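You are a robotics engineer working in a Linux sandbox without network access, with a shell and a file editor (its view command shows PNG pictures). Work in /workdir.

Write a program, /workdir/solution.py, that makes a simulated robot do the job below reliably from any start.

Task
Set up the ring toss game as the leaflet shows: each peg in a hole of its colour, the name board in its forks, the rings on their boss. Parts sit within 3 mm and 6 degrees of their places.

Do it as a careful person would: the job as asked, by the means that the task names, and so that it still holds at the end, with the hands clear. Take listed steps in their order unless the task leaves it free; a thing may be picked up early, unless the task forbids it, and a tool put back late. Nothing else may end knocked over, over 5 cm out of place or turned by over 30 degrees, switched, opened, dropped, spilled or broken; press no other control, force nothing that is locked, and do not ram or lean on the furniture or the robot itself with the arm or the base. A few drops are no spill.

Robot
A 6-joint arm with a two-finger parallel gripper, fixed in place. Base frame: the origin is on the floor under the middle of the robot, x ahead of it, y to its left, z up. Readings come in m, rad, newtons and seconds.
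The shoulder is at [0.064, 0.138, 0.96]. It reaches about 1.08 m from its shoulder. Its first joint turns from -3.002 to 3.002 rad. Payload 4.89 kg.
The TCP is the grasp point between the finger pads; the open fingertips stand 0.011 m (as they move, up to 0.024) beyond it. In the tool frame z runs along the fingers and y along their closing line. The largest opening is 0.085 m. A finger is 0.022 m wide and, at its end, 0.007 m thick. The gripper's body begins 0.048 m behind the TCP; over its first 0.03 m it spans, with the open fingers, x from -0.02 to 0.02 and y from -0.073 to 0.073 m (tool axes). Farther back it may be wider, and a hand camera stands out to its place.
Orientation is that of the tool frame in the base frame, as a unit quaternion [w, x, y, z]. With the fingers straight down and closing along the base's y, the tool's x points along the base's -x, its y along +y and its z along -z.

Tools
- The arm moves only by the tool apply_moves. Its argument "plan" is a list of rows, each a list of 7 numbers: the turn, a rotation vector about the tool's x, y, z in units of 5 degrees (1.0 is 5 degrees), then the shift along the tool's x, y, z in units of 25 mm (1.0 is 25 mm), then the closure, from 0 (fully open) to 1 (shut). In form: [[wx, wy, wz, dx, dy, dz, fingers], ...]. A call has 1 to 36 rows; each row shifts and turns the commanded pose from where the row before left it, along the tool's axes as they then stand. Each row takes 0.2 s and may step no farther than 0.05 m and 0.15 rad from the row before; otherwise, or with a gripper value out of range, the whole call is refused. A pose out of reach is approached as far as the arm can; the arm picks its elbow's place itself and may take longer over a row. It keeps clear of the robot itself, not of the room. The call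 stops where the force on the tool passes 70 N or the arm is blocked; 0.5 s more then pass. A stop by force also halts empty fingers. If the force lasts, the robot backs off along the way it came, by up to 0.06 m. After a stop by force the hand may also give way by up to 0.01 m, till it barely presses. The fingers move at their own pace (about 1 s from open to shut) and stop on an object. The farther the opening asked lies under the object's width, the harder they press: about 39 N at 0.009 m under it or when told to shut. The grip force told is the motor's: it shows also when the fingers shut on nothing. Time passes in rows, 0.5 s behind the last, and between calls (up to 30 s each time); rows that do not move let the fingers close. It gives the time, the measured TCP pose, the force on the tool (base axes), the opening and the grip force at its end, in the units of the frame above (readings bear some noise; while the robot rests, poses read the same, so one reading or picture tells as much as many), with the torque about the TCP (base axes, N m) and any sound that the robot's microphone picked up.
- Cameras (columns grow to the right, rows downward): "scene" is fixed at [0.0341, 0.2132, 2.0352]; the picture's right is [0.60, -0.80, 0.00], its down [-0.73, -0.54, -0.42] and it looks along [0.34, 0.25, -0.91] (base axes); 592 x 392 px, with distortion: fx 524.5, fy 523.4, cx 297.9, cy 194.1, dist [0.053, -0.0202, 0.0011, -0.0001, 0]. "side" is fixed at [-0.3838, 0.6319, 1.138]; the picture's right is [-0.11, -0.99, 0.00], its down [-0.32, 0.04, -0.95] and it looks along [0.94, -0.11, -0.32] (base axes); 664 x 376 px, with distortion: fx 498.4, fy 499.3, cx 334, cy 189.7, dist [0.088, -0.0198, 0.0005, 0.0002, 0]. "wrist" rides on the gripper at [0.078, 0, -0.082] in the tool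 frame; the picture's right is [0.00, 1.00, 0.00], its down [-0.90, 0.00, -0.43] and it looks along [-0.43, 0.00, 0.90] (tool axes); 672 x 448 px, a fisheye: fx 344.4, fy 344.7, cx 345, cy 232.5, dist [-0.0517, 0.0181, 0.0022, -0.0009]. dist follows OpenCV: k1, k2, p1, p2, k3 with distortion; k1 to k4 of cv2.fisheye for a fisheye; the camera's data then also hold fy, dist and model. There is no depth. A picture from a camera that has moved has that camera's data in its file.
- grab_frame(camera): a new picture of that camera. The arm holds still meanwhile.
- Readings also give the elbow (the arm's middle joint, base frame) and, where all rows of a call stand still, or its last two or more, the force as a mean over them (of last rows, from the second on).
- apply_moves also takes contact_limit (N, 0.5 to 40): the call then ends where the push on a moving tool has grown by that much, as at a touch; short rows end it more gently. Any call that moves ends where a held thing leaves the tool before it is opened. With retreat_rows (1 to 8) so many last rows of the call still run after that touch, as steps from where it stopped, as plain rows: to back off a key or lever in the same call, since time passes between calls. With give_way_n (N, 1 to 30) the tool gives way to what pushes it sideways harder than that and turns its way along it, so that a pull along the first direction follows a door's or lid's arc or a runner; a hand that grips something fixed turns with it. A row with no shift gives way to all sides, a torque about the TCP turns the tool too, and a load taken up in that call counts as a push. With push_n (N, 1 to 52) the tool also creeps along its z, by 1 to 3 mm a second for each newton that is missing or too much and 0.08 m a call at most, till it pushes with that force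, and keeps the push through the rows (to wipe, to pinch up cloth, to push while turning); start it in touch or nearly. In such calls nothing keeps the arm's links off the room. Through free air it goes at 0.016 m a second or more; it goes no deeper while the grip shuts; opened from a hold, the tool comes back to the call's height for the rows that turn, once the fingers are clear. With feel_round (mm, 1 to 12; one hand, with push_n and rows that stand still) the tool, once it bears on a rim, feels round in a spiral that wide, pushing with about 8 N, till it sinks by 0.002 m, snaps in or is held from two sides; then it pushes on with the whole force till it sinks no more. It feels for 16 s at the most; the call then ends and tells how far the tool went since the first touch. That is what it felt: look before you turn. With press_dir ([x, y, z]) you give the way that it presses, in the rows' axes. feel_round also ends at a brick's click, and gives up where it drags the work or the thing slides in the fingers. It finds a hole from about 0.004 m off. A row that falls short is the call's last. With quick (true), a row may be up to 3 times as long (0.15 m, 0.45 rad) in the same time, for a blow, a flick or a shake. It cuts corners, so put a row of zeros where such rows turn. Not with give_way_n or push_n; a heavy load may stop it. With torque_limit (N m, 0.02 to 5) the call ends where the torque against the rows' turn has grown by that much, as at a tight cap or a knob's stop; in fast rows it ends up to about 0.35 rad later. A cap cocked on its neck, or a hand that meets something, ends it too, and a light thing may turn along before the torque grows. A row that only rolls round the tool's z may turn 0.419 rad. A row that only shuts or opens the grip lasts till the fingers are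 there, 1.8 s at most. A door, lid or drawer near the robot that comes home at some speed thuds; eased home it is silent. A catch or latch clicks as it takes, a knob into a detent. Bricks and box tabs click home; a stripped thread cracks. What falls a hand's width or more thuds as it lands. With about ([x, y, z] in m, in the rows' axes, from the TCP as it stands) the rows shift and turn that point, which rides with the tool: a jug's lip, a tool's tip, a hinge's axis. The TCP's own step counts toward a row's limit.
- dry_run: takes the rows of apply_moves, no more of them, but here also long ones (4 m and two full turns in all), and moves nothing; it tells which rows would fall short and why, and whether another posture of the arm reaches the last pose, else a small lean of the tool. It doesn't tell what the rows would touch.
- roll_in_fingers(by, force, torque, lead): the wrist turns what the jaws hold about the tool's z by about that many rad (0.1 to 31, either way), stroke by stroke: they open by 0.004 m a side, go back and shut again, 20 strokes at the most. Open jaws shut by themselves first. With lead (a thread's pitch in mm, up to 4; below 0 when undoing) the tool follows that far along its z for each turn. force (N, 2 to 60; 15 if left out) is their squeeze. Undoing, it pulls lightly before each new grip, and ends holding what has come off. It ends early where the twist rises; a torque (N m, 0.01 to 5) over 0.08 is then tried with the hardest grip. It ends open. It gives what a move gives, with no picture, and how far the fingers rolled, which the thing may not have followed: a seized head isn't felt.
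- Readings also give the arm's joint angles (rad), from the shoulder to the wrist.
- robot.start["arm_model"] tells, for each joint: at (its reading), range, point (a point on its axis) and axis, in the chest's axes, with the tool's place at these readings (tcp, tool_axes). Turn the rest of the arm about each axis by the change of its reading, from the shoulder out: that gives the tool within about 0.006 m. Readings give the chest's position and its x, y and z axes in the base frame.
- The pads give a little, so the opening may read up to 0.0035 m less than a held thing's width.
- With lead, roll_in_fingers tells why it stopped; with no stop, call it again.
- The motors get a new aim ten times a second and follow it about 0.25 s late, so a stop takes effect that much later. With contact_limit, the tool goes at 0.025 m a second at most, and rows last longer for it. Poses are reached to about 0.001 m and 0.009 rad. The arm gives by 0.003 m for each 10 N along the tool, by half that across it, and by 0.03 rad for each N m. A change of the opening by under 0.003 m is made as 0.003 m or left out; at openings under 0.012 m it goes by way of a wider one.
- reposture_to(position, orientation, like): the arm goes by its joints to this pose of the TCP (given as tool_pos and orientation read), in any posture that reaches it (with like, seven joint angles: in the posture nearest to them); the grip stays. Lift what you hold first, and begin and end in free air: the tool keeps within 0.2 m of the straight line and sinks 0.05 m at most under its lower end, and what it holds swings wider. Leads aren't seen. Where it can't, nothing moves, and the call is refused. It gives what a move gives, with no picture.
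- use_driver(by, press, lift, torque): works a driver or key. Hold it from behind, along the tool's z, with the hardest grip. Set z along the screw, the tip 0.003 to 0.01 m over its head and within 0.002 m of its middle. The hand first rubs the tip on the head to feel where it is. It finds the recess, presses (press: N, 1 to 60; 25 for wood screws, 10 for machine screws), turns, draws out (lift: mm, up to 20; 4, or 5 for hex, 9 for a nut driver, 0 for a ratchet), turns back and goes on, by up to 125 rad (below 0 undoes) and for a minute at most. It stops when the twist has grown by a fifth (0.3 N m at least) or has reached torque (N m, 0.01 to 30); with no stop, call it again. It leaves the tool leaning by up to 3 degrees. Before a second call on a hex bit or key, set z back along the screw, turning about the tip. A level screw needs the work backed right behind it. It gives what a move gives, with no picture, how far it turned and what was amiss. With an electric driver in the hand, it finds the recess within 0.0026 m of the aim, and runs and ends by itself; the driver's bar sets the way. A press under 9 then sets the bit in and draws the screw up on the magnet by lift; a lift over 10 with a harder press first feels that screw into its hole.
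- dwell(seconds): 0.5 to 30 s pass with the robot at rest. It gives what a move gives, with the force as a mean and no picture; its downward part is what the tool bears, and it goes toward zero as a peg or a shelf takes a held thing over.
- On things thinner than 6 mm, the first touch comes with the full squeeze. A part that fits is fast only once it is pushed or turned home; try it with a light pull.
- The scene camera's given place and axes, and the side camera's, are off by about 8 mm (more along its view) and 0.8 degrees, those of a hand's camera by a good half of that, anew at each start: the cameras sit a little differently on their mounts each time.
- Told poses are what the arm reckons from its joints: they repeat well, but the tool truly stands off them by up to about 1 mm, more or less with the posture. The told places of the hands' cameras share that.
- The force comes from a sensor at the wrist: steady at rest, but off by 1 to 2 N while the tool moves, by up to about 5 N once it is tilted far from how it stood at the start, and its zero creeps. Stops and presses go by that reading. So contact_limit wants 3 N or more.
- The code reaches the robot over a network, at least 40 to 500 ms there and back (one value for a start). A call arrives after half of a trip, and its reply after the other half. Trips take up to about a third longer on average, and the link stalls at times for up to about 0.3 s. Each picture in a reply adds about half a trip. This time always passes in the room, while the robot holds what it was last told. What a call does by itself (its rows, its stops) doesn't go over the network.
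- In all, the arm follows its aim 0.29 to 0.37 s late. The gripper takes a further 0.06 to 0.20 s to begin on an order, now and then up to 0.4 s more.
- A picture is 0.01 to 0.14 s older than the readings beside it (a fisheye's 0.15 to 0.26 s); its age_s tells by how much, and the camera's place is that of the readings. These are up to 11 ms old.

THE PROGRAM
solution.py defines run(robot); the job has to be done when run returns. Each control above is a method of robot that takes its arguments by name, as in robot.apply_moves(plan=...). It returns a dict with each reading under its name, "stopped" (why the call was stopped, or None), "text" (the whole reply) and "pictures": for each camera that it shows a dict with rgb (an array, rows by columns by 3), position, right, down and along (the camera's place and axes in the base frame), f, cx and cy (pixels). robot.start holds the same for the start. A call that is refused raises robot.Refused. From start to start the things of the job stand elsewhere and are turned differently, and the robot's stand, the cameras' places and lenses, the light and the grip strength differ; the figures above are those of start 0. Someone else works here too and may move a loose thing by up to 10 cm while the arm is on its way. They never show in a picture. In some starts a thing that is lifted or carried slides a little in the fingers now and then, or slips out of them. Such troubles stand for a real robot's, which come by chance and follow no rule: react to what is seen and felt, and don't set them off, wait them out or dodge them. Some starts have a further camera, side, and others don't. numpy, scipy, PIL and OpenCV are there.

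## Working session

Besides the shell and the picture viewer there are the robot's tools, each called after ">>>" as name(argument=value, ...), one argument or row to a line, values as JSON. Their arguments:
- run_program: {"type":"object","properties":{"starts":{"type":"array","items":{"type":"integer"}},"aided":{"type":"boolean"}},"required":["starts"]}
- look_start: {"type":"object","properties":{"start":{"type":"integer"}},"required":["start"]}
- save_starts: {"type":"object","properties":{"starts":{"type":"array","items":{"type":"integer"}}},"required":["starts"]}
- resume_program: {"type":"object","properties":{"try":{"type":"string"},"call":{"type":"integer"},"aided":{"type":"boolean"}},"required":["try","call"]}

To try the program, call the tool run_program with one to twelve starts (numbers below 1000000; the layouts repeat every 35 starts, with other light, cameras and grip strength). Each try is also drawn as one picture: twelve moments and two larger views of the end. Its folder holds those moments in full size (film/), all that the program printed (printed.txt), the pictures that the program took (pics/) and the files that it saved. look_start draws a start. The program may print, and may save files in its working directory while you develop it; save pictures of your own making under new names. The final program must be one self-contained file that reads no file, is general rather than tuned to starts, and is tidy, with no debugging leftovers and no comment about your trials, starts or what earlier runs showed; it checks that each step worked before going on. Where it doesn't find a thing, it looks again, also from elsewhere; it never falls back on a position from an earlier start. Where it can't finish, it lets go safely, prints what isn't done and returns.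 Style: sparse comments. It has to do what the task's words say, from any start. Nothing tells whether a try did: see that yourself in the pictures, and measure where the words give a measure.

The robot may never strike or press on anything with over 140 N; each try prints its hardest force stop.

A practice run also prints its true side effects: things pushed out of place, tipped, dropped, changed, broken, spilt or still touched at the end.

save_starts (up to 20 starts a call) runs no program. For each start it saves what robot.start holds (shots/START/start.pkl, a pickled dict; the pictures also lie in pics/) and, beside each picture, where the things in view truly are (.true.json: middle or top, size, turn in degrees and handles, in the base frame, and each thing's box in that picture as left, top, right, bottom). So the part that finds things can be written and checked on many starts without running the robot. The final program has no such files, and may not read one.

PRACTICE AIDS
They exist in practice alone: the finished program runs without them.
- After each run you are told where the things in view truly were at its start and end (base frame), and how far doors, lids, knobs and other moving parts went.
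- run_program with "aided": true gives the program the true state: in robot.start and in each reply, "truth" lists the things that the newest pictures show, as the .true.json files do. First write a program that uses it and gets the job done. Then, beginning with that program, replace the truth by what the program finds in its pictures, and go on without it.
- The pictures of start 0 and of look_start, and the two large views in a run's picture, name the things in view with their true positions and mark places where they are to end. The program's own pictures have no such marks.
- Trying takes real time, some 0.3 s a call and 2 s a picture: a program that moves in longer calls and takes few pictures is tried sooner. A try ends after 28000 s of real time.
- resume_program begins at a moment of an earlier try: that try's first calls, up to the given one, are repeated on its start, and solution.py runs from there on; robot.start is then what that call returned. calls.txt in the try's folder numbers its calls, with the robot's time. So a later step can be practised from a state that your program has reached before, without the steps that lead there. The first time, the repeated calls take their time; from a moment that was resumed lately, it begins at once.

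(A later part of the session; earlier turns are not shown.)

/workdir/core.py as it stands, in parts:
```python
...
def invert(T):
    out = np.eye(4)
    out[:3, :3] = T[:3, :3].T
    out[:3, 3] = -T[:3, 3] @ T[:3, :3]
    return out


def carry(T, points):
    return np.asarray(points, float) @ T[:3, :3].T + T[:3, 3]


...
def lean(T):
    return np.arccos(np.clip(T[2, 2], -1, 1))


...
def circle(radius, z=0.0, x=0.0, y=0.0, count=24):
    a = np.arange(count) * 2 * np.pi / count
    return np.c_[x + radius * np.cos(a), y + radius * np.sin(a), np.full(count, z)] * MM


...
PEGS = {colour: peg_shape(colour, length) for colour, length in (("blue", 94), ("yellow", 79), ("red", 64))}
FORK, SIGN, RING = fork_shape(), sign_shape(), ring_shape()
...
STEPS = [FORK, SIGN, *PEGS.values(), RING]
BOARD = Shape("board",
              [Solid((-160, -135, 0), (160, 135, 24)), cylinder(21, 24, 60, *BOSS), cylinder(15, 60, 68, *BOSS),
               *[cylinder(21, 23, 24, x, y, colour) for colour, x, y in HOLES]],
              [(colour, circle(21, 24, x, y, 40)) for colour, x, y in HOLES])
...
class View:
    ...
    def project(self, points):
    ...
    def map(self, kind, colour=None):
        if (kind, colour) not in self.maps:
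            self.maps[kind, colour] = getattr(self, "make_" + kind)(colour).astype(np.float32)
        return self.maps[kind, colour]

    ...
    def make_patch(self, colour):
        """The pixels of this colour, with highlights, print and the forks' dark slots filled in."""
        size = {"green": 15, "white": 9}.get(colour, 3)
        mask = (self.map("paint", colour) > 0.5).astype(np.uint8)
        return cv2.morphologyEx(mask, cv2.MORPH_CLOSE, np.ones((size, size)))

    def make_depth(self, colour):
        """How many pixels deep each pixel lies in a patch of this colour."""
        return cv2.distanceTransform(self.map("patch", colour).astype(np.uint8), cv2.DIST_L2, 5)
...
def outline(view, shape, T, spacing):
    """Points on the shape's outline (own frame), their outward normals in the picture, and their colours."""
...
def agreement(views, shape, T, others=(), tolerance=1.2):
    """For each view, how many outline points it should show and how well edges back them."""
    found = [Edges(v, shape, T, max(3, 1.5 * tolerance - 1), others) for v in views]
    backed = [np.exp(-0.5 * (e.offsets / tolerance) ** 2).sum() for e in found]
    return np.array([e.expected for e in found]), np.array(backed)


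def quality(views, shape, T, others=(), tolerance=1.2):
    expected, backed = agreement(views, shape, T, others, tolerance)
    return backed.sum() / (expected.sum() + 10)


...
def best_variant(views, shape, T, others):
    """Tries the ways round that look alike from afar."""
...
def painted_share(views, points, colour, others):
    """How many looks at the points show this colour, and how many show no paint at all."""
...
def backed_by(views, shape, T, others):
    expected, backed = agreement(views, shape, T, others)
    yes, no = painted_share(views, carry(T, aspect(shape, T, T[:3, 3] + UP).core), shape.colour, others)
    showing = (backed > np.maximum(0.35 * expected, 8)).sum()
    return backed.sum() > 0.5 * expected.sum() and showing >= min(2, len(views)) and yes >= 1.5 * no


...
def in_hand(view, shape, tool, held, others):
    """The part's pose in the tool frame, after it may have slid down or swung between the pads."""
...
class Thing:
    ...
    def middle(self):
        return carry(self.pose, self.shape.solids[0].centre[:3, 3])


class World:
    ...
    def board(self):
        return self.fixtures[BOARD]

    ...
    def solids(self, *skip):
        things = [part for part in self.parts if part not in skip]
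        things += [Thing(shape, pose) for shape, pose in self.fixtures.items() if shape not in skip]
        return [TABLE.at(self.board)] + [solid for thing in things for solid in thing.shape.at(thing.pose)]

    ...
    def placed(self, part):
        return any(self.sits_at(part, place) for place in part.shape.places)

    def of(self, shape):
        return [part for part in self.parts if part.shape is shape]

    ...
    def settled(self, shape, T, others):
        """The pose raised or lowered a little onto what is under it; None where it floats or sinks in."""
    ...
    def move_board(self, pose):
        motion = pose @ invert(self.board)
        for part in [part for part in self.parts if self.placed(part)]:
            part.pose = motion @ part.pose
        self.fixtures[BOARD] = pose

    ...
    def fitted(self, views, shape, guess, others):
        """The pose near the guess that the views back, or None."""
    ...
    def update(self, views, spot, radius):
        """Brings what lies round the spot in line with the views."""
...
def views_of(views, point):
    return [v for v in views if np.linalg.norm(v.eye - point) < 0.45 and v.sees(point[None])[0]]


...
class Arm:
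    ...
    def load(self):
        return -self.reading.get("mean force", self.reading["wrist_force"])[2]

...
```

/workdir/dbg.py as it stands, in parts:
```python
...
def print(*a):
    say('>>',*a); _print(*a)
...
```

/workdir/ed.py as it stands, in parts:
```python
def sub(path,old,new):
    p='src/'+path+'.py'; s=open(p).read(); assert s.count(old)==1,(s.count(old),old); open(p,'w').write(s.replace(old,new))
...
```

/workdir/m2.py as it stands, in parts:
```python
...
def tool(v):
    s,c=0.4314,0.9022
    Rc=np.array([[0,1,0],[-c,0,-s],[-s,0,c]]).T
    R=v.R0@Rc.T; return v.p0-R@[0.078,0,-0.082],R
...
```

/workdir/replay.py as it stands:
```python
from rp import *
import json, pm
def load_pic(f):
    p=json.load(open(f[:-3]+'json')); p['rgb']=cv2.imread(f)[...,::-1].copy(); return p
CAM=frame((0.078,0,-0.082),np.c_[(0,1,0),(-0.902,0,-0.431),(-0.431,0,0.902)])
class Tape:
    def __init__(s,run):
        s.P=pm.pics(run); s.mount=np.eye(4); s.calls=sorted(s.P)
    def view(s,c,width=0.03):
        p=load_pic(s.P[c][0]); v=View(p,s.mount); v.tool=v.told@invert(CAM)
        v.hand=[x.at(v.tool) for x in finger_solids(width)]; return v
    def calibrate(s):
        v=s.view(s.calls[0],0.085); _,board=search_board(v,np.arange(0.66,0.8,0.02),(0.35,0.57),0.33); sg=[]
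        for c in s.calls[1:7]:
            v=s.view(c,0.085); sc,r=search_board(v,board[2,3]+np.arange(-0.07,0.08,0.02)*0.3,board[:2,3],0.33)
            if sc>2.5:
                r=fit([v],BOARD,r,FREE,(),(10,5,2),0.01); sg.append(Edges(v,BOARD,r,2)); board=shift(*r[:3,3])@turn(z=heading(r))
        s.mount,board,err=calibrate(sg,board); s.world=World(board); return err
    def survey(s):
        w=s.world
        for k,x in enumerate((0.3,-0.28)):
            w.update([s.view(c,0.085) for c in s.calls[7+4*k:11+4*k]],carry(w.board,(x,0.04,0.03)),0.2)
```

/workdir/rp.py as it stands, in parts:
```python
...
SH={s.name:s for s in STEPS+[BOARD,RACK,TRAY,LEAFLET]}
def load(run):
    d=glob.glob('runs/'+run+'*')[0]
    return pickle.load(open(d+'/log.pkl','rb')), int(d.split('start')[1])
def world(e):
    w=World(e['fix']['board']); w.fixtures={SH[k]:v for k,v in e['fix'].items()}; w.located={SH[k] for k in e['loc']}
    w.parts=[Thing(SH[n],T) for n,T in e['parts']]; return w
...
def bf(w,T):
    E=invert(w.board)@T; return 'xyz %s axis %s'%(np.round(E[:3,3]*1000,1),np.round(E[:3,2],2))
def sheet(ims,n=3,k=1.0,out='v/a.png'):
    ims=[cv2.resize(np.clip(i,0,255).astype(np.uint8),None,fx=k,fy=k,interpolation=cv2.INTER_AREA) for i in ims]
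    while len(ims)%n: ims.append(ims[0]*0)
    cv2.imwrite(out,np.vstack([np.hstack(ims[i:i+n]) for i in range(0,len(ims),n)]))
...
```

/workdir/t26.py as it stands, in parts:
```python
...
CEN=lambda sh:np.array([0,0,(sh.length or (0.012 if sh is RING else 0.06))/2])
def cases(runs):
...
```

```bash
cd /workdir && export OMP_NUM_THREADS=1 && cat > t61.py <<'E'
from replay import *
t=Tape('037_start1046'); print(t.calibrate()); w=t.world; t.survey()
red=PEGS['red']
print([bf(w,p.pose) for p in w.of(red)])
L,_=load('038_start1046'); e=L[117]
print('aided pose', [bf(world(e),T) for n,T in e['parts'] if n=='red peg'], [(x['centre'],x['tilt']) for x in e['truth'] if 'red' in x['name']])
w2=world(e); w2.fixtures[BOARD]=w.board; w2.parts=[p for p in w2.parts if p.shape is not red or w2.placed(p)]
old=min(w.of(red),key=lambda p:np.linalg.norm(p.middle-(0.282,0.734,0.744)))
vs=[t.view(c,0.032) for c in (339,341,343,345)]
T=w2.fitted(vs,red,old.pose,w2.solids()); print('refit',bf(w,T),np.degrees(lean(T)),quality(vs,red,T,w2.solids()))
T2=w2.fitted(vs+[t.view(c,0.032) for c in (347,350)],red,T,w2.solids()); print('refit6',bf(w,T2),np.degrees(lean(T2)))
for c in (347,350,354,356,360):
    v=t.view(c); print(c,bf(w,v.tool), np.round((invert(v.tool)@T)[:3,3]*1000,1), np.round((invert(v.tool)@T)[:3,2],2))
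v=t.view(360,0.016); hole=w.board@red.places[[tuple(np.rint(p[:2,3]*1000)) for p in red.places].index((-110.,-10.))] if 0 else None
for P in red.places: print('hole in tool at 360', np.round((invert(v.tool)@w.board@P)[:3,3]*1000,1), np.round((invert(v.tool)@w.board@P)[:3,2],2))
held=invert(t.view(350).tool)@T
ims=[]
for c,pose in ((339,T),(345,T),(347,T),(350,T),(354,t.view(354).tool@held),(360,t.view(360).tool@held)):
    v=t.view(c,0.016); cc=v.project(carry(pose,red.core[:1]))[0]; k=2.2; M=np.array([[k,0,200-k*cc[0]],[0,k,200-k*cc[1]]])
    im=cv2.warpAffine(v.rgb[...,::-1].astype(np.uint8),M,(400,400),flags=cv2.INTER_CUBIC)
    for q in v.project(carry(pose,np.vstack([outline(v,red,pose,3)[0],circle(5,0)])))*k+M[:,2]: cv2.circle(im,tuple(np.rint(q).astype(int)),1,(255,0,0),-1)
    ims.append(im)
sheet(ims,3)
E
python t61.py
```

```text
0.46437383307835733
['xyz [-195.5    3.     2.8] axis [0.73 0.19 0.66]', 'xyz [-275.9  -29.5    8. ] axis [0. 0. 1.]', 'xyz [-192.4  -52.9    2.5] axis [0.7  0.   0.71]']
aided pose ['xyz [-195.9    4.5    2.2] axis [0.72 0.18 0.67]', 'xyz [40. 62. 10.] axis [0. 0. 1.]', 'xyz [-35. -82.  10.] axis [0. 0. 1.]'] [([0.305, 0.571, 0.762], 0), ([0.282, 0.734, 0.744], 48), ([0.462, 0.611, 0.762], 0)]Traceback (most recent call last):
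  File "/workdir/t61.py", line 10, in <module>
    T=w2.fitted(vs,red,old.pose,w2.solids()); print('refit',bf(w,T),np.degrees(lean(T)),quality(vs,red,T,w2.solids()))
                                                            ~~^^^^^
  File "/workdir/rp.py", line 18, in bf
    E=invert(w.board)@T; return 'xyz %s axis %s'%(np.round(E[:3,3]*1000,1),np.round(E[:3,2],2))
      ~~~~~~~~~~~~~~~^~
ValueError: matmul: Input operand 1 does not have enough dimensions (has 0, gufunc core with signature (n?,k),(k,m?)->(n?,m?) requires 1)
```

View /workdir/v/a.png

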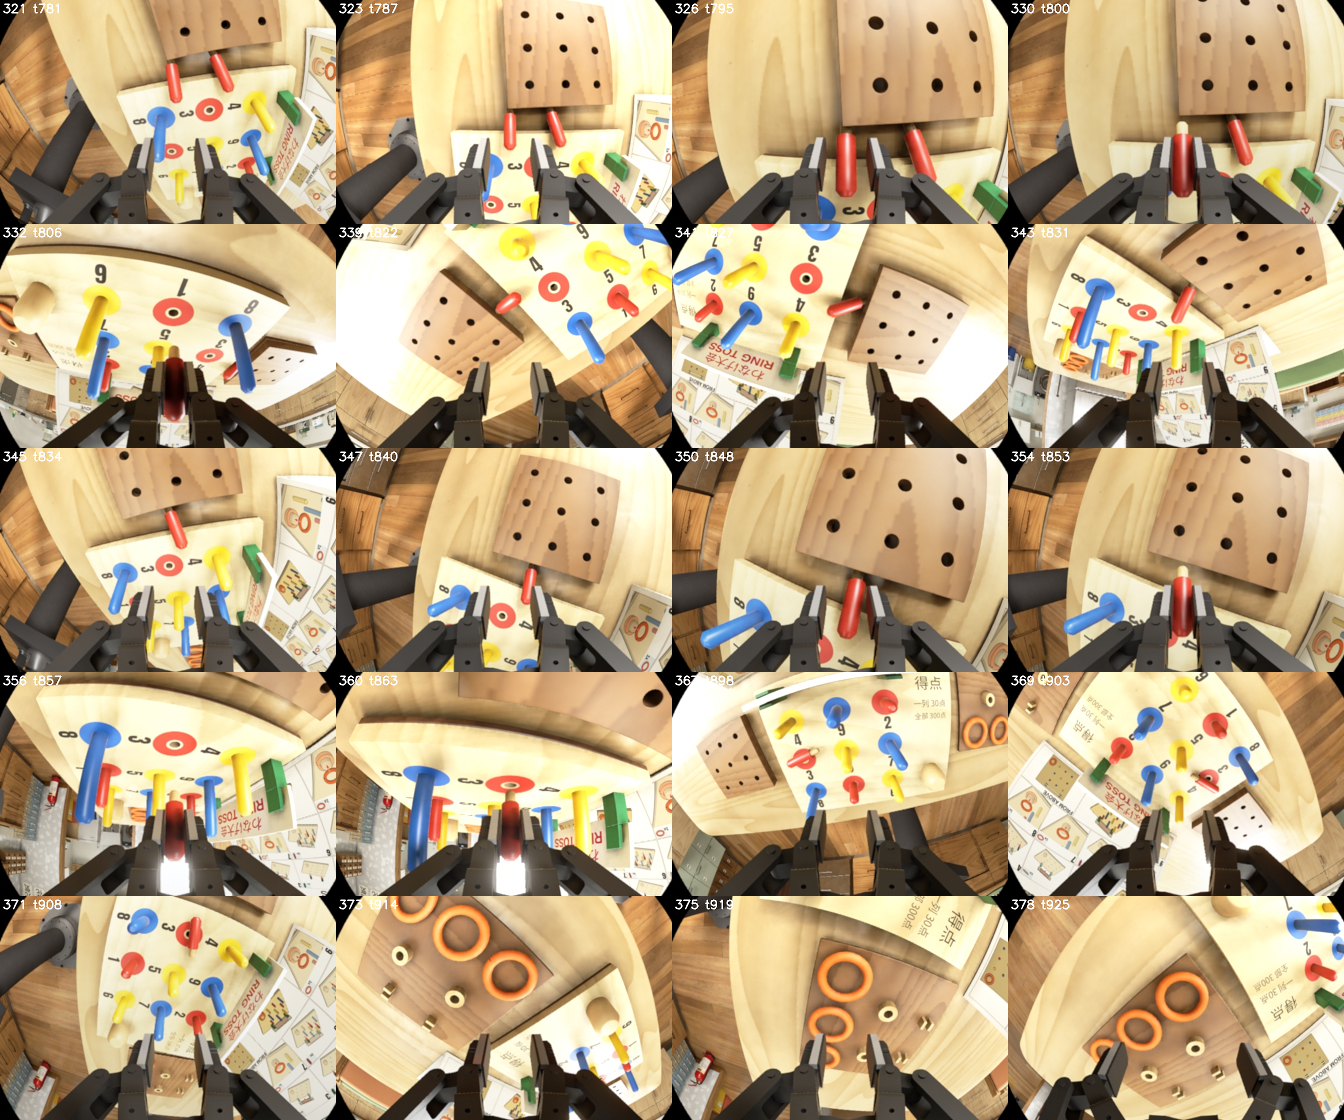

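```bash
cd /workdir && export OMP_NUM_THREADS=1 && cat > t62.py <<'E'
from rp import *
L,_=load('038_start1045'); ims=[]
for i in (43,44,82,83):
    e=L[i]; v=view(e); sh=SH[e['held'][0]]; w=world(e); held=invert(e['held'][1])
    t=min((x for x in e['truth'] if 'blue' in x['name']),key=lambda x:np.linalg.norm(np.array(x['centre'])-e['tool'][:3,3]))
    new=in_hand(v,sh,e['tool'],held,w.solids())
    print(i,'truth tilt',t['tilt'],'in tool',np.round(carry(invert(e['tool']),t['centre'])*1000,1),'model',np.round(carry(held,(0,0,0.047))*1000,1),'new',np.round(carry(new,(0,0,0.047))*1000,1))
    k=1.6; M=np.array([[k,0,170-k*345],[0,k,-k*130]])
    im=cv2.warpAffine(v.rgb[...,::-1].astype(np.uint8),M,(340,500),flags=cv2.INTER_CUBIC)
    for T,c in ((held,(0,255,0)),(new,(0,0,255))):
        for q in v.project(carry(e['tool']@T,outline(v,sh,e['tool']@T,4)[0]))*k+M[:,2]: cv2.circle(im,tuple(np.rint(q).astype(int)),1,c,-1)
    ims.append(im)
sheet(ims,4)
E
python t62.py; ls t*.py | tr '\n' ' '; grep -l in_hand t*.py; ls runs/*/log.pkl | wc -l
```

```text
43 truth tilt 0 in tool [-0.2 -0.5 30.8] model [ 0.5 -0.  31.3] new [ 0.5 -0.  31.3]
44 truth tilt 1 in tool [-0.3 -0.3 31. ] model [ 0.5 -0.  31.3] new [-9.3 -0.  28.9]
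82 truth tilt 0 in tool [-0.7  0.3 29.1] model [-0.1 -0.  29.3] new [-0.1 -0.  29.3]
83 truth tilt 0 in tool [-0.4 -0.  29.4] model [-0.1 -0.  29.3] new [-9.3 -0.  26.5]
t1.py t10.py t11.py t2.py t20.py t21.py t22.py t23.py t24.py t25.py t26.py t27.py t28.py t29.py t3.py t30.py t31.py t32.py t33.py t34.py t35.py t36.py t37.py t38.py t39.py t4.py t40.py t41.py t42.py t43.py t44.py t45.py t46.py t47.py t48.py t49.py t5.py t50.py t51.py t52.py t53.py t54.py t55.py t56.py t57.py t58.py t59.py t6.py t60.py t61.py t62.py t7.py t8.py t9.py tr.py t10.py
t26.py
t28.py
t62.py
74
```

View /workdir/v/a.png

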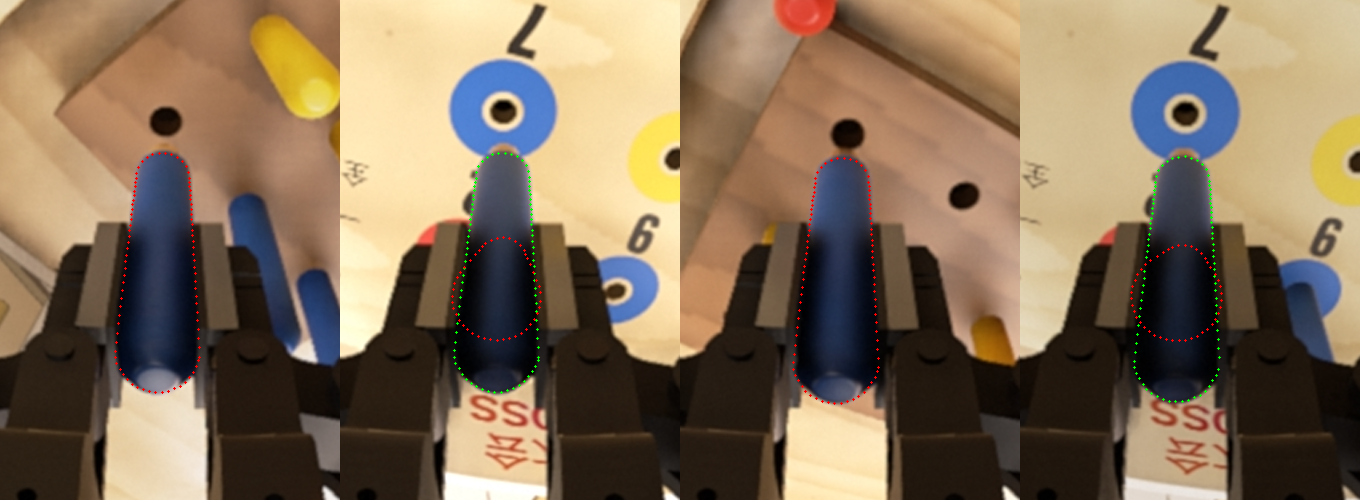

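```bash
cd /workdir && export OMP_NUM_THREADS=1 && cat t28.py | head -40; python - <<'E'
from rp import *
L,_=load('038_start1045'); print([x for x in L[44]['truth'] if 'blue' in x['name']][0])
E
ls runs/*/log.pkl | cut -d/ -f2 | tr '\n' ' '; cat src/a_geom.py
```

```text
from t26 import *
from collections import defaultdict
R=defaultdict(list)
for d,i,e,sh,prev,true,tilt in cases(sorted(glob.glob('runs/01[2-9]_*'))):
    if sh is RING or abs(tilt-np.degrees(lean(e['tool']@prev)))>10: continue
    v=view(e); so=world(e).solids(); down=unit(-e['tool'][2,:3]*(1,0,1)); T=shift(*down*((true-carry(prev,CEN(sh)))@down))@prev
    for k,pr in (('0',prev),('6',shift(*-down*.006)@T),('15',shift(*-down*.015)@T),('rot',shift(z=.012)@turn(y=.3*(-1)**i)@shift(z=-.012)@T)):
        if k!='0' and i%3: continue
        est=in_hand(v,sh,e['tool'],pr,so); err=np.linalg.norm((est-T)[:3,3])*1000
        R[sh.name[:4],k].append((err,*in_hand.g))
        if k=='0' and err>3: print(d[5:],i,sh.name,(est-T)[:3,3]*1000,np.round(in_hand.g,2).tolist())
for k in sorted(R):
    a=np.array(R[k]); print(k,len(a),'err med/max',np.median(a[:,0]).round(1),a[:,0].max().round(1),'>4:',(a[:,0]>4).sum(),'gain',np.percentile(a[:,1],(0,50,100)).round(2).tolist(),'swing',np.percentile(a[:,2],(0,50,100)).round(2).tolist())
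{'name': 'blue peg', 'centre': [0.376, 0.528, 0.833], 'size': [0.016, 0.016, 0.094], 'yaw': -79.0, 'tilt': 1, 'foot_top_z': [0.786, 0.88]}
003_start0 006_start1 006_start21 006_start27 006_start31 006_start34 006_start8 007_start1 010_start1 011_start0 011_start1 012_start0 012_start1 013_start13 013_start15 013_start20 013_start22 013_start27 013_start34 013_start4 013_start9 014_start10 014_start13 014_start14 014_start2 014_start20 014_start3 014_start4 014_start8 016_start17 016_start18 016_start21 016_start25 016_start29 016_start31 016_start33 016_start5 017_start17 017_start18 017_start25 017_start29 017_start31 017_start5 018_start25 018_start31 020_start18 020_start29 020_start31 020_start33 021_start11 021_start5 023_start5 024_start41 024_start42 024_start46 024_start47 024_start51 024_start54 024_start58 024_start59 024_start61 024_start63 024_start65 024_start67 027_start55 027_start64 027_start66 027_start69 036_start0 036_start12 036_start13 036_start20 038_start1045 038_start1046 """Sets up the ring toss game in the leaflet's order: forks, name board, pegs, rings."""
import collections
import copy
import functools
import itertools

import cv2
import numpy as np
from scipy.ndimage import maximum_filter1d
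from scipy.spatial.transform import Rotation

MM = 0.001
UP = np.array([0.0, 0.0, 1.0])


# ---------------------------------------------------------------- geometry

def shift(x=0.0, y=0.0, z=0.0):
    T = np.eye(4)
    T[:3, 3] = x, y, z
    return T


def turn(x=0.0, y=0.0, z=0.0):
    T = np.eye(4)
    T[:3, :3] = cv2.Rodrigues(np.array([x, y, z], float))[0]
    return T


def frame(origin, axes):
    T = shift(*origin)
    u, _, vt = np.linalg.svd(axes)
    T[:3, :3] = u @ vt
    return T


def invert(T):
    out = np.eye(4)
    out[:3, :3] = T[:3, :3].T
    out[:3, 3] = -T[:3, 3] @ T[:3, :3]
    return out


def carry(T, points):
    return np.asarray(points, float) @ T[:3, :3].T + T[:3, 3]


def rotvec(R):
    return Rotation.from_matrix(R[:3, :3]).as_rotvec()


def heading(T):
    return np.arctan2(T[1, 0], T[0, 0])


def lean(T):
    return np.arccos(np.clip(T[2, 2], -1, 1))


def distance(A, B):
    return np.linalg.norm(A[:3, 3] - B[:3, 3])


def at_height(T, z):
    return shift(z=z - T[2, 3]) @ T


def lift(T, dz):
    return shift(z=dz) @ T


def hand_down(point, yaw):
    """Tool pose with the fingers straight down and the camera's side facing yaw."""
    return shift(*point) @ turn(z=yaw) @ turn(x=np.pi)


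def unit(v):
    return v / (np.linalg.norm(v, axis=-1, keepdims=True) + 1e-12)


def wrap(angle, period=2 * np.pi):
    return (angle + period / 2) % period - period / 2


def between(A, B, step, angle):
    """Evenly spaced poses from just after A up to B."""
    spin = rotvec(invert(A) @ B)
    count = int(max(distance(A, B) / step, np.linalg.norm(spin) / angle)) + 1
    return [shift(*(B - A)[:3, 3] * t) @ A @ turn(*spin * t) for t in np.arange(1, count + 1) / count]


class Solid:
    """A box, or an upright cylinder inside that box, between two corners given in mm."""

    def __init__(self, low, high, round_=False, colour=None):
        self.round, self.colour = round_, colour
        self.half = (np.array(high) - low) * MM / 2
        self.radius = np.linalg.norm(self.half)
        self.centre = shift(*(np.array(high) + low) * MM / 2)

    def at(self, T):
        moved = copy.copy(self)
        moved.centre = T @ self.centre
        return moved

    def local(self, points):
        return (points - self.centre[:3, 3]) @ self.centre[:3, :3]

    def gap(self, points):
        q = np.abs(self.local(points))
        if self.round:
            q = np.stack([np.hypot(q[:, 0], q[:, 1]), q[:, 2]], 1) - self.half[1:]
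        else:
            q = q - self.half

    def entry(self, origins, rays, margin=0.0):
        """How far each ray runs till it enters the solid."""
        o, d, half = self.local(origins), rays @ self.centre[:3, :3] + 1e-12, np.maximum(self.half + margin, 1e-4)
        a, b = (-half - o) / d, (half - o) / d
        enter, leave = np.minimum(a, b).max(-1), np.maximum(a, b).min(-1)
        if self.round:
            o, d = o[..., :2], d[..., :2]
            middle = -(o * d).sum(-1) / (d * d).sum(-1)
            spare = half[0] ** 2 - ((o + middle[..., None] * d) ** 2).sum(-1)
            chord = np.sign(spare) * np.sqrt(np.abs(spare) / (d * d).sum(-1))
            enter, leave = np.maximum(enter, middle - chord), np.minimum(leave, middle + chord)
        return np.where((enter < leave) & (leave > 0), enter, np.inf)

    def corners(self):
        return carry(self.centre, self.half * list(itertools.product((-1, 1), repeat=3)))

    def surface(self, step):
        grid = np.meshgrid(*[np.linspace(-1, 1, int(np.ceil(2 * h / step)) + 1) for h in self.half])
        q = np.stack(grid, -1).reshape(-1, 3)
        q = q[np.abs(q).max(1) > 0.999]
        if self.round:
            q[:, :2] = unit(q[:, :2]) * np.abs(q[:, :2]).max(1, keepdims=True)
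        return carry(self.centre, q * self.half)

    def border(self, inset):
        """Points round the top face, that far inside its edge."""
        t, one = np.linspace(-0.85, 0.85, 7), np.ones(7)
        sides = np.vstack([np.c_[t, one], np.c_[t, -one], np.c_[one, t], np.c_[-one, t]])
        xy = sides * self.half[:2] - np.fix(sides) * np.minimum(inset, self.half[:2])
        return carry(self.centre, np.c_[xy, np.full(len(xy), self.half[2])])


def gaps(points, solids, far=0.04):
    """How near the points come to each solid, counted up to far."""
    low, high = points.min(0) - far, points.max(0) + far
    out = np.full(len(solids), far)
    for i, solid in enumerate(solids):
        middle, reach = solid.centre[:3, 3], np.abs(solid.centre[:3, :3]) @ solid.half
        if (middle + reach > low).all() and (middle - reach < high).all():
            out[i] = min(far, solid.gap(points).min())
    return out
```

```bash
cd /workdir && export OMP_NUM_THREADS=1 && cat t26.py | head -24; cat > t63.py <<'E'
from t26 import *
out=[]
for d,i,e,sh,prev,true,tilt in cases(sorted(glob.glob('runs/01[2-9]_*')+glob.glob('runs/02[0-47]_*')+glob.glob('runs/038_*'))):
    if sh is RING: continue
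    out.append((d,i,{k:e[k] for k in ('pic','tool','width','mount','fix','loc','parts','held')},sh.name,prev,true,tilt))
pickle.dump(out,open('held.pkl','wb')); print(len(out))
for d,i,e,n,prev,true,tilt in out:
    dt=tilt-np.degrees(lean(e['tool']@prev))
    if abs(dt)>4: print(d[5:],i,n,'tilt',tilt,'dtilt %.0f'%dt,np.round((true-carry(prev,CEN(SH[n])))*1000,1))
E
python t63.py | cut -c1-120 | head -70
```

```text
from rp import *
np.set_printoptions(precision=1,suppress=True)
CEN=lambda sh:np.array([0,0,(sh.length or (0.012 if sh is RING else 0.06))/2])
def cases(runs):
  for d in runs:
    L,s=load(d.split('/')[1]); prev=None
    for i,e in enumerate(L):
        if not e['held'] or not e['truth']: prev=None; continue
        sh=SH[e['held'][0]]
        if prev is None: prev=invert(e['held'][1])
        c=carry(e['tool']@prev,CEN(sh)); ts=[x for x in e['truth'] if sh.name in x['name'] and 'toss' not in x['name']]
        if not ts: continue
        x=min(ts,key=lambda x:np.linalg.norm(c-x['centre'])); true=carry(invert(e['tool']),x['centre'])
        yield d,i,e,sh,prev,true,x['tilt']
if __name__=='__main__':
  n=0
  for d,i,e,sh,prev,true,tilt in cases(sorted(glob.glob('runs/01[2-9]_*'))):
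    est=in_hand(view(e),sh,e['tool'],prev,world(e).solids()); n+=1
    a=(true-carry(prev,CEN(sh)))*1000; b=(carry(est,CEN(sh))-carry(prev,CEN(sh)))*1000
    if np.abs(a).max()>2.2 or np.abs(b).max()>1.6: print(d[5:],i,sh.name[:4],'true',a,'est',b,'tilt',tilt,round(np.degrees(lean(e['tool']@prev))),round(np.degrees(lean(e['tool']@est))))
  print(n)Traceback (most recent call last):
  File "/workdir/t63.py", line 3, in <module>
    for d,i,e,sh,prev,true,tilt in cases(sorted(glob.glob('runs/01[2-9]_*')+glob.glob('runs/02[0-47]_*')+glob.glob('runs/038_*'))):
                                   ~~~~~^^^^^^^^^^^^^^^^^^^^^^^^^^^^^^^^^^^^^^^^^^^^^^^^^^^^^^^^^^^^^^^^^^^^^^^^^^^^^^^^^^^^^^^^^^
  File "/workdir/t26.py", line 6, in cases
    L,s=load(d.split('/')[1]); prev=None
        ~~~~^^^^^^^^^^^^^^^^^
  File "/workdir/rp.py", line 8, in load
    return pickle.load(open(d+'/log.pkl','rb')), int(d.split('start')[1])
                       ~~~~^^^^^^^^^^^^^^^^^^^
FileNotFoundError: [Errno 2] No such file or directory: 'runs/015_start13/log.pkl'
```

```bash
cd /workdir && export OMP_NUM_THREADS=1 && sed -i "s#sorted(glob.glob('runs/01\[2-9\]_\*')+glob.glob('runs/02\[0-47\]_\*')+glob.glob('runs/038_\*'))#[f[:-8] for f in sorted(glob.glob('runs/*/log.pkl')) if f[5:8]>='012']#" t63.py && sed -i "s#d=glob.glob('runs/'+run+'\*')\[0\]#d=sorted(glob.glob('runs/'+run+'*'))[0]#" rp.py && python t63.py | cut -c1-120 | head -70
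```

```text
1088
013_start34 113 red peg tilt 21 dtilt -135 [9.8 0.4 5.4]
013_start34 119 red peg tilt 0 dtilt -156 [14.6  0.3  7.4]
013_start34 120 red peg tilt 66 dtilt -24 [15.9  0.6  8.3]
016_start21 35 name board tilt 22 dtilt 22 [58.7 -0.4 66.8]
017_start25 51 name board tilt 121 dtilt 10 [-0.4 -0.5 -3.9]
018_start31 130 fork tilt 10 dtilt 10 [-9.8 -0.8 -2.2]
018_start31 131 fork tilt 11 dtilt 11 [-9.7 -0.5 -2.2]
018_start31 132 fork tilt 11 dtilt 11 [-9.7 -0.  -1.7]
018_start31 153 fork tilt 104 dtilt 4 [0.2 0.2 2.1]
027_start55 120 red peg tilt 180 dtilt 180 [11.1 -0.3 -6.3]
027_start64 28 fork tilt 179 dtilt 179 [-13.1  -0.1  -6.8]
027_start66 28 fork tilt 180 dtilt 180 [-10.6  -0.7 -11.3]
027_start69 28 fork tilt 180 dtilt 180 [ -7.5  -0.4 -11.9]
```

```bash
cd /workdir && export OMP_NUM_THREADS=1 && python - <<'E'
s=open('t61.py').read()
s=s.replace("T=w2.fitted(vs,red,old.pose,w2.solids()); print(","T=best_variant(vs,red,old.pose,w2.solids()); print('backed',backed_by(vs,red,T,w2.solids()),'settled',w2.settled(red,T,w2.solids()) is not None,agreement(vs,red,T,w2.solids()),agreement(vs,red,old.pose,w2.solids())); print(")
s=s.replace("T2=w2.fitted(vs+[t.view(c,0.032) for c in (347,350)],red,T,w2.solids())","T2=best_variant(vs+[t.view(c,0.032) for c in (347,350)],red,T,w2.solids())")
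s=s.replace("w2=world(e); w2.fixtures[BOARD]=w.board;","w2=world(e); w2.move_board(w.board); w2.fixtures=w.fixtures;")
open('t61.py','w').write(s)
E
python t61.py
```

```text
0.46437383307835733
['xyz [-195.5    3.     2.8] axis [0.73 0.19 0.66]', 'xyz [-275.9  -29.5    8. ] axis [0. 0. 1.]', 'xyz [-192.4  -52.9    2.5] axis [0.7  0.   0.71]']
aided pose ['xyz [-195.9    4.5    2.2] axis [0.72 0.18 0.67]', 'xyz [40. 62. 10.] axis [0. 0. 1.]', 'xyz [-35. -82.  10.] axis [0. 0. 1.]'] [([0.305, 0.571, 0.762], 0), ([0.282, 0.734, 0.744], 48), ([0.462, 0.611, 0.762], 0)]
backed False settled True (array([47, 58, 64, 63]), array([44.30624096, 40.28126421, 54.46343321, 56.55927463])) (array([47, 57, 64, 63]), array([27.23244111, 35.53383787, 41.81398241, 22.12257536]))
refit xyz [-196.3    3.5    2.5] axis [0.73 0.2  0.65] 49.38810632248829 0.8083066653561702
refit6 xyz [-196.7    3.1    2.9] axis [0.74 0.2  0.64] 50.018974195260604
347 xyz [-170.4   12.3  147.2] axis [-0.27 -0.32 -0.91] [-25.2  34.  141.1] [-0.48 -0.2  -0.85]
350 xyz [-169.5   11.4   51.9] axis [-0.27 -0.32 -0.91] [ 8.8 12.7 54.6] [-0.48 -0.2  -0.85]
354 xyz [-169.3   11.5   86.6] axis [-0.27 -0.32 -0.91] [-3.1 20.8 86.2] [-0.48 -0.2  -0.85]
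356 xyz [-126.5  -14.9  112.6] axis [ 0.68  0.18 -0.71] [122.   36.1  33.9] [-1.   -0.    0.07]
360 xyz [-126.9  -14.8   71.5] axis [ 0.68  0.18 -0.71] [92.8 35.7  5.1] [-1.   -0.    0.07]
hole in tool at 360 [-85.4  31.1 171.1] [-0.7  -0.   -0.71]
hole in tool at 360 [30.8  0.4 56. ] [-0.7  -0.   -0.71]
hole in tool at 360 [ -7.3 -88.6  94. ] [-0.7  -0.   -0.71]
```

View /workdir/v/a.png

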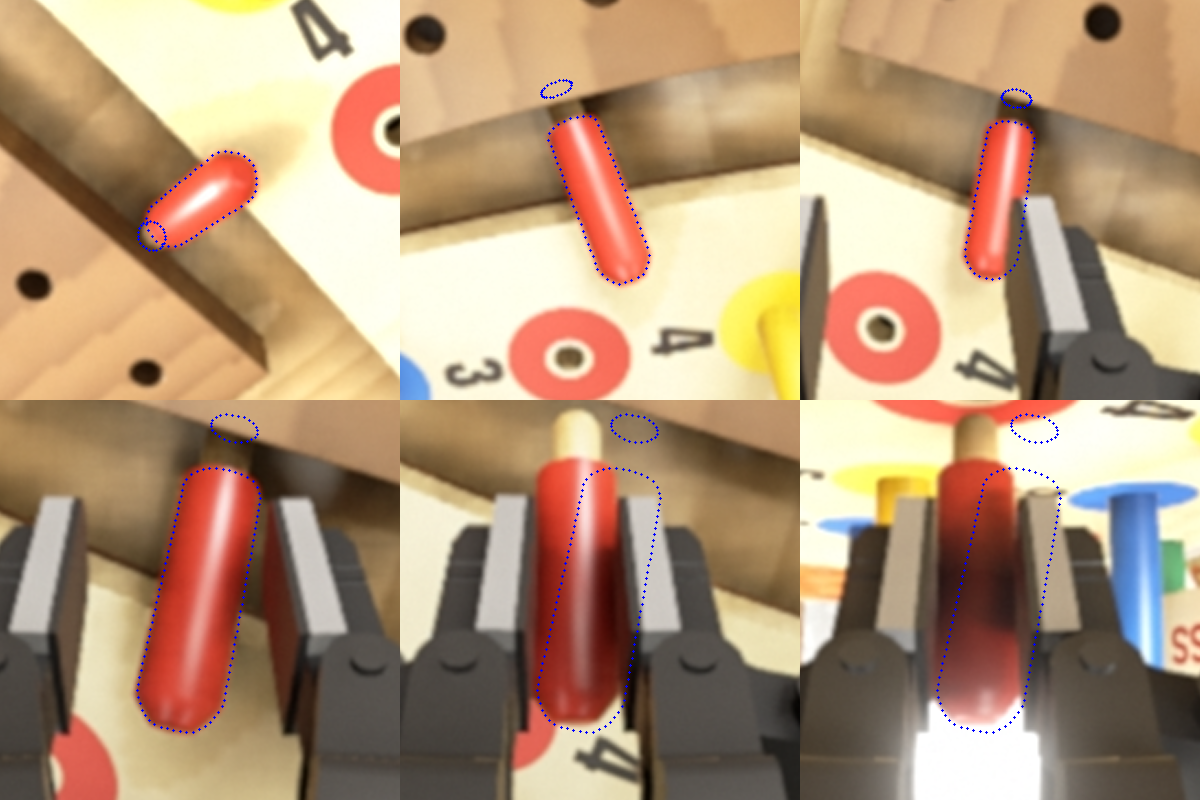

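```bash
cd /workdir && export OMP_NUM_THREADS=1 && cat > t64.py <<'E'
from replay import *
t=Tape('037_start1046'); t.calibrate(); w=t.world; t.survey(); red=PEGS['red']
L,_=load('038_start1046'); e=L[117]
w2=world(e); w2.move_board(w.board); w2.fixtures=w.fixtures
p=[p for p in w2.of(red) if not w2.placed(p)][0]
vs=[t.view(c,0.032) for c in (339,341,343,345)]
print('share',painted_share(vs,carry(p.pose,red.core),'red',w2.solids(p)))
w2.update(vs,p.middle,0.02)
for q in w2.of(red):
    if not w2.placed(q): print('after update',q is p,bf(w,q.pose),'in tool at 350',np.round((invert(t.view(350).tool)@q.pose)[:3,2:].T*(1,1,1),3).tolist())
# the fallen peg
w2.parts=[Thing(s,w.board@P) for s in STEPS for P in s.places]
w2.parts.remove(min(w2.of(red),key=lambda p:np.linalg.norm(p.middle[:2]-(0.308,0.675))))
c=np.array([0.314,0.679,0.752])
near=[k for k in t.calls if k>440 and len(views_of([t.view(k)],c)) and np.linalg.norm(t.view(k).eye-c)<0.27][:8]; print(near)
ims=[]
for k in near:
    v=t.view(k,0.085); cc=v.project(c[None])[0]; s=2.5; M=np.array([[s,0,150-s*cc[0]],[0,s,150-s*cc[1]]])
    ims.append(cv2.warpAffine(v.rgb[...,::-1].astype(np.uint8),M,(300,300),flags=cv2.INTER_CUBIC))
sheet(ims,4)
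pickle.dump((t.mount,w2.fixtures[BOARD],{k.name:v for k,v in w2.fixtures.items()},[(q.shape.name,q.pose) for q in w2.parts]),open('s1046.pkl','wb'))
E
python t64.py; cat runs/*/trace.txt | grep confirm | awk '$4>20{b=int($5*10); h[b]++} END{for(i=0;i<10;i++) printf "%d:%d ",i,h[i]}'; echo; grep -B3 -A2 felt runs/*/trace.txt | grep 'felt\|stopped' | cut -c1-200 | tail -20
```

```text
share (np.float32(9.709961), np.float32(9.0))
after update True xyz [-195.8    4.6    2.2] axis [0.72 0.18 0.67] in tool at 350 [[-0.465, -0.212, -0.859], [0.008, 0.014, 0.054]]
[]
0:0 1:3 2:6 3:8 4:29 5:50 6:72 7:117 8:233 9:336 
runs/013_start20/trace.txt:290 #37   felt 2.13 [0.09 0.86]  it sank and bears again, or is held from t
runs/013_start22/trace.txt:655 #78   felt -0.80 [-0.67 -1.63]  it sank and bears again, or is held from t
runs/013_start27/trace.txt:293 #35   felt -0.43 [-1.22 2.99]  it sank and bears again, or is held from t
runs/013_start27/trace.txt:805 #95   felt 1.18 [-2.31 -4.2]  it sank and bears again, or is held from t
runs/013_start34/trace.txt:280 #35   felt 4.7 [-3.1 0.29]  it sank and bears again, or is held from t
runs/013_start34/trace.txt:350 #42   felt -3.8 [-1.27 1.77]  it sank and bears again, or is held from t
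runs/013_start34/trace.txt:1134 #129   felt -1.09 [-0.05 0.85]  it sank and bears again, or is held from t
runs/018_start31/trace.txt:159 #22   felt -0.20 [-0.09 -0.92]  it sank and bears again, or is held from t
runs/018_start31/trace.txt:362 #49   felt -0.61 [-0.45 -2.26]  it sank and bears again, or is held from t
runs/027_start64/trace.txt:336 #44   felt -1.07 [0.70 -1.19]
runs/027_start64/trace.txt:854 #119   felt 2.10 [1.70 -2.75]
runs/027_start66/trace.txt:850 #117   felt -2.02 [-0.59 -1.09]Traceback (most recent call last):
  File "/workdir/t64.py", line 20, in <module>
    sheet(ims,4)
    ~~~~~^^^^^^^
  File "/workdir/rp.py", line 22, in sheet
    cv2.imwrite(out,np.vstack([np.hstack(ims[i:i+n]) for i in range(0,len(ims),n)]))
                    ~~~~~~~~~^^^^^^^^^^^^^^^^^^^^^^^^^^^^^^^^^^^^^^^^^^^^^^^^^^^^^^
    return _nx.concatenate(arrs, 0, dtype=dtype, casting=casting)
           ~~~~~~~~~~~~~~~^^^^^^^^^^^^^^^^^^^^^^^^^^^^^^^^^^^^^^^
ValueError: need at least one array to concatenate
```

View /workdir/v/a.png

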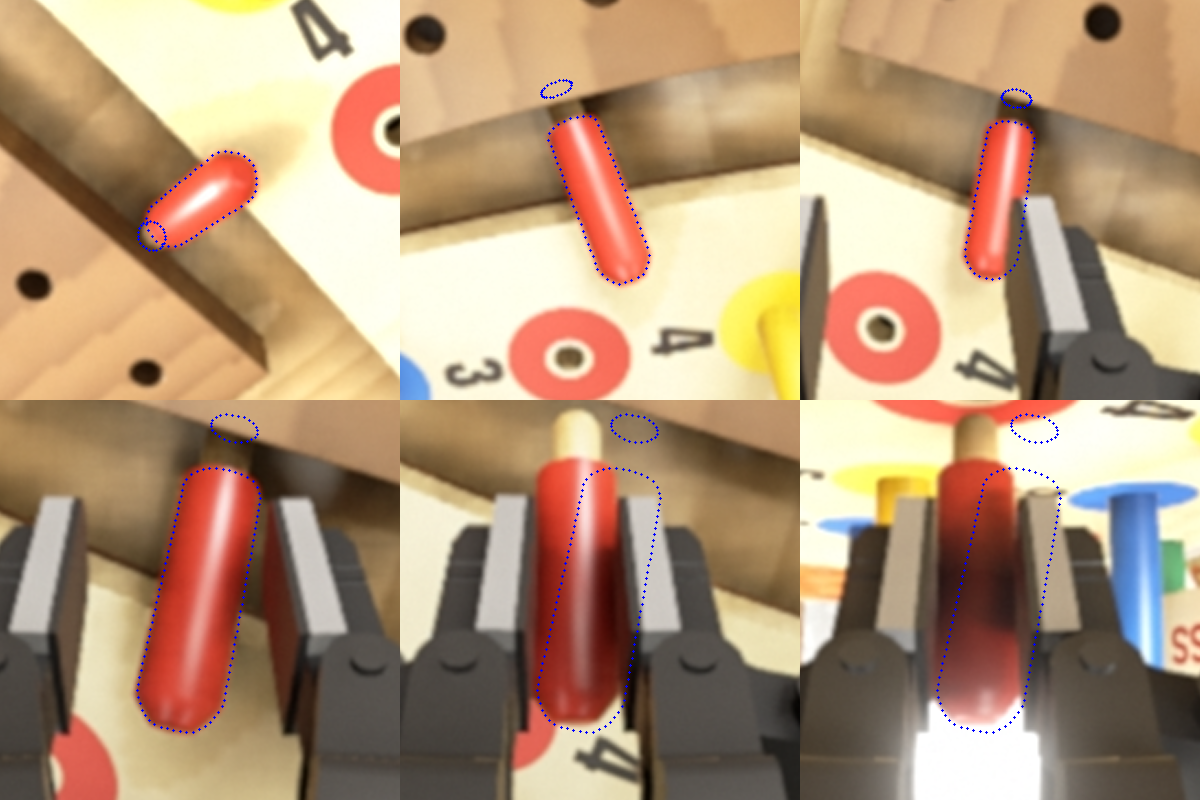

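```bash
cd /workdir && export OMP_NUM_THREADS=1 && python - <<'E'
from ed import *
sub('b2_view','''        size = {"green": 15, "white": 9}.get(colour, 3)
        mask = (self.map("paint", colour) > 0.5).astype(np.uint8)
        return cv2.morphologyEx(mask, cv2.MORPH_CLOSE, np.ones((size, size)))
''','''        mask = (self.map("paint", colour) > 0.5).astype(np.uint8)
        narrow, wide = (cv2.morphologyEx(mask, cv2.MORPH_CLOSE, np.ones((size, size)))
                        for size in ({"green": 15, "white": 9}.get(colour, 3), 9))
        return narrow | wide & (self.map("hsv")[..., 2] > 0.7) & (self.map("painted") * (1 - mask) < 2)
''')
sub('b2_view','''        return narrow | wide & (self.map("hsv")[..., 2] > 0.7) & (self.map("painted") * (1 - mask) < 2)
''','''        return narrow | wide & (self.map("hsv")[..., 2] > 0.7)
''')
E
cat src/a_geom.py src/b*.py src/c*.py src/d*.py src/e*.py > core.py; sed -i 's/<0.27\]\[:8\]/<0.34][:8]/' t64.py; python t64.py
```

```text
share (np.float32(20.0), np.float32(0.0))
after update True xyz [-196.3    3.5    2.5] axis [0.73 0.2  0.65] in tool at 350 [[-0.483, -0.198, -0.853], [0.009, 0.013, 0.055]]
[443, 445, 447, 449, 455, 457, 461, 555]
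```

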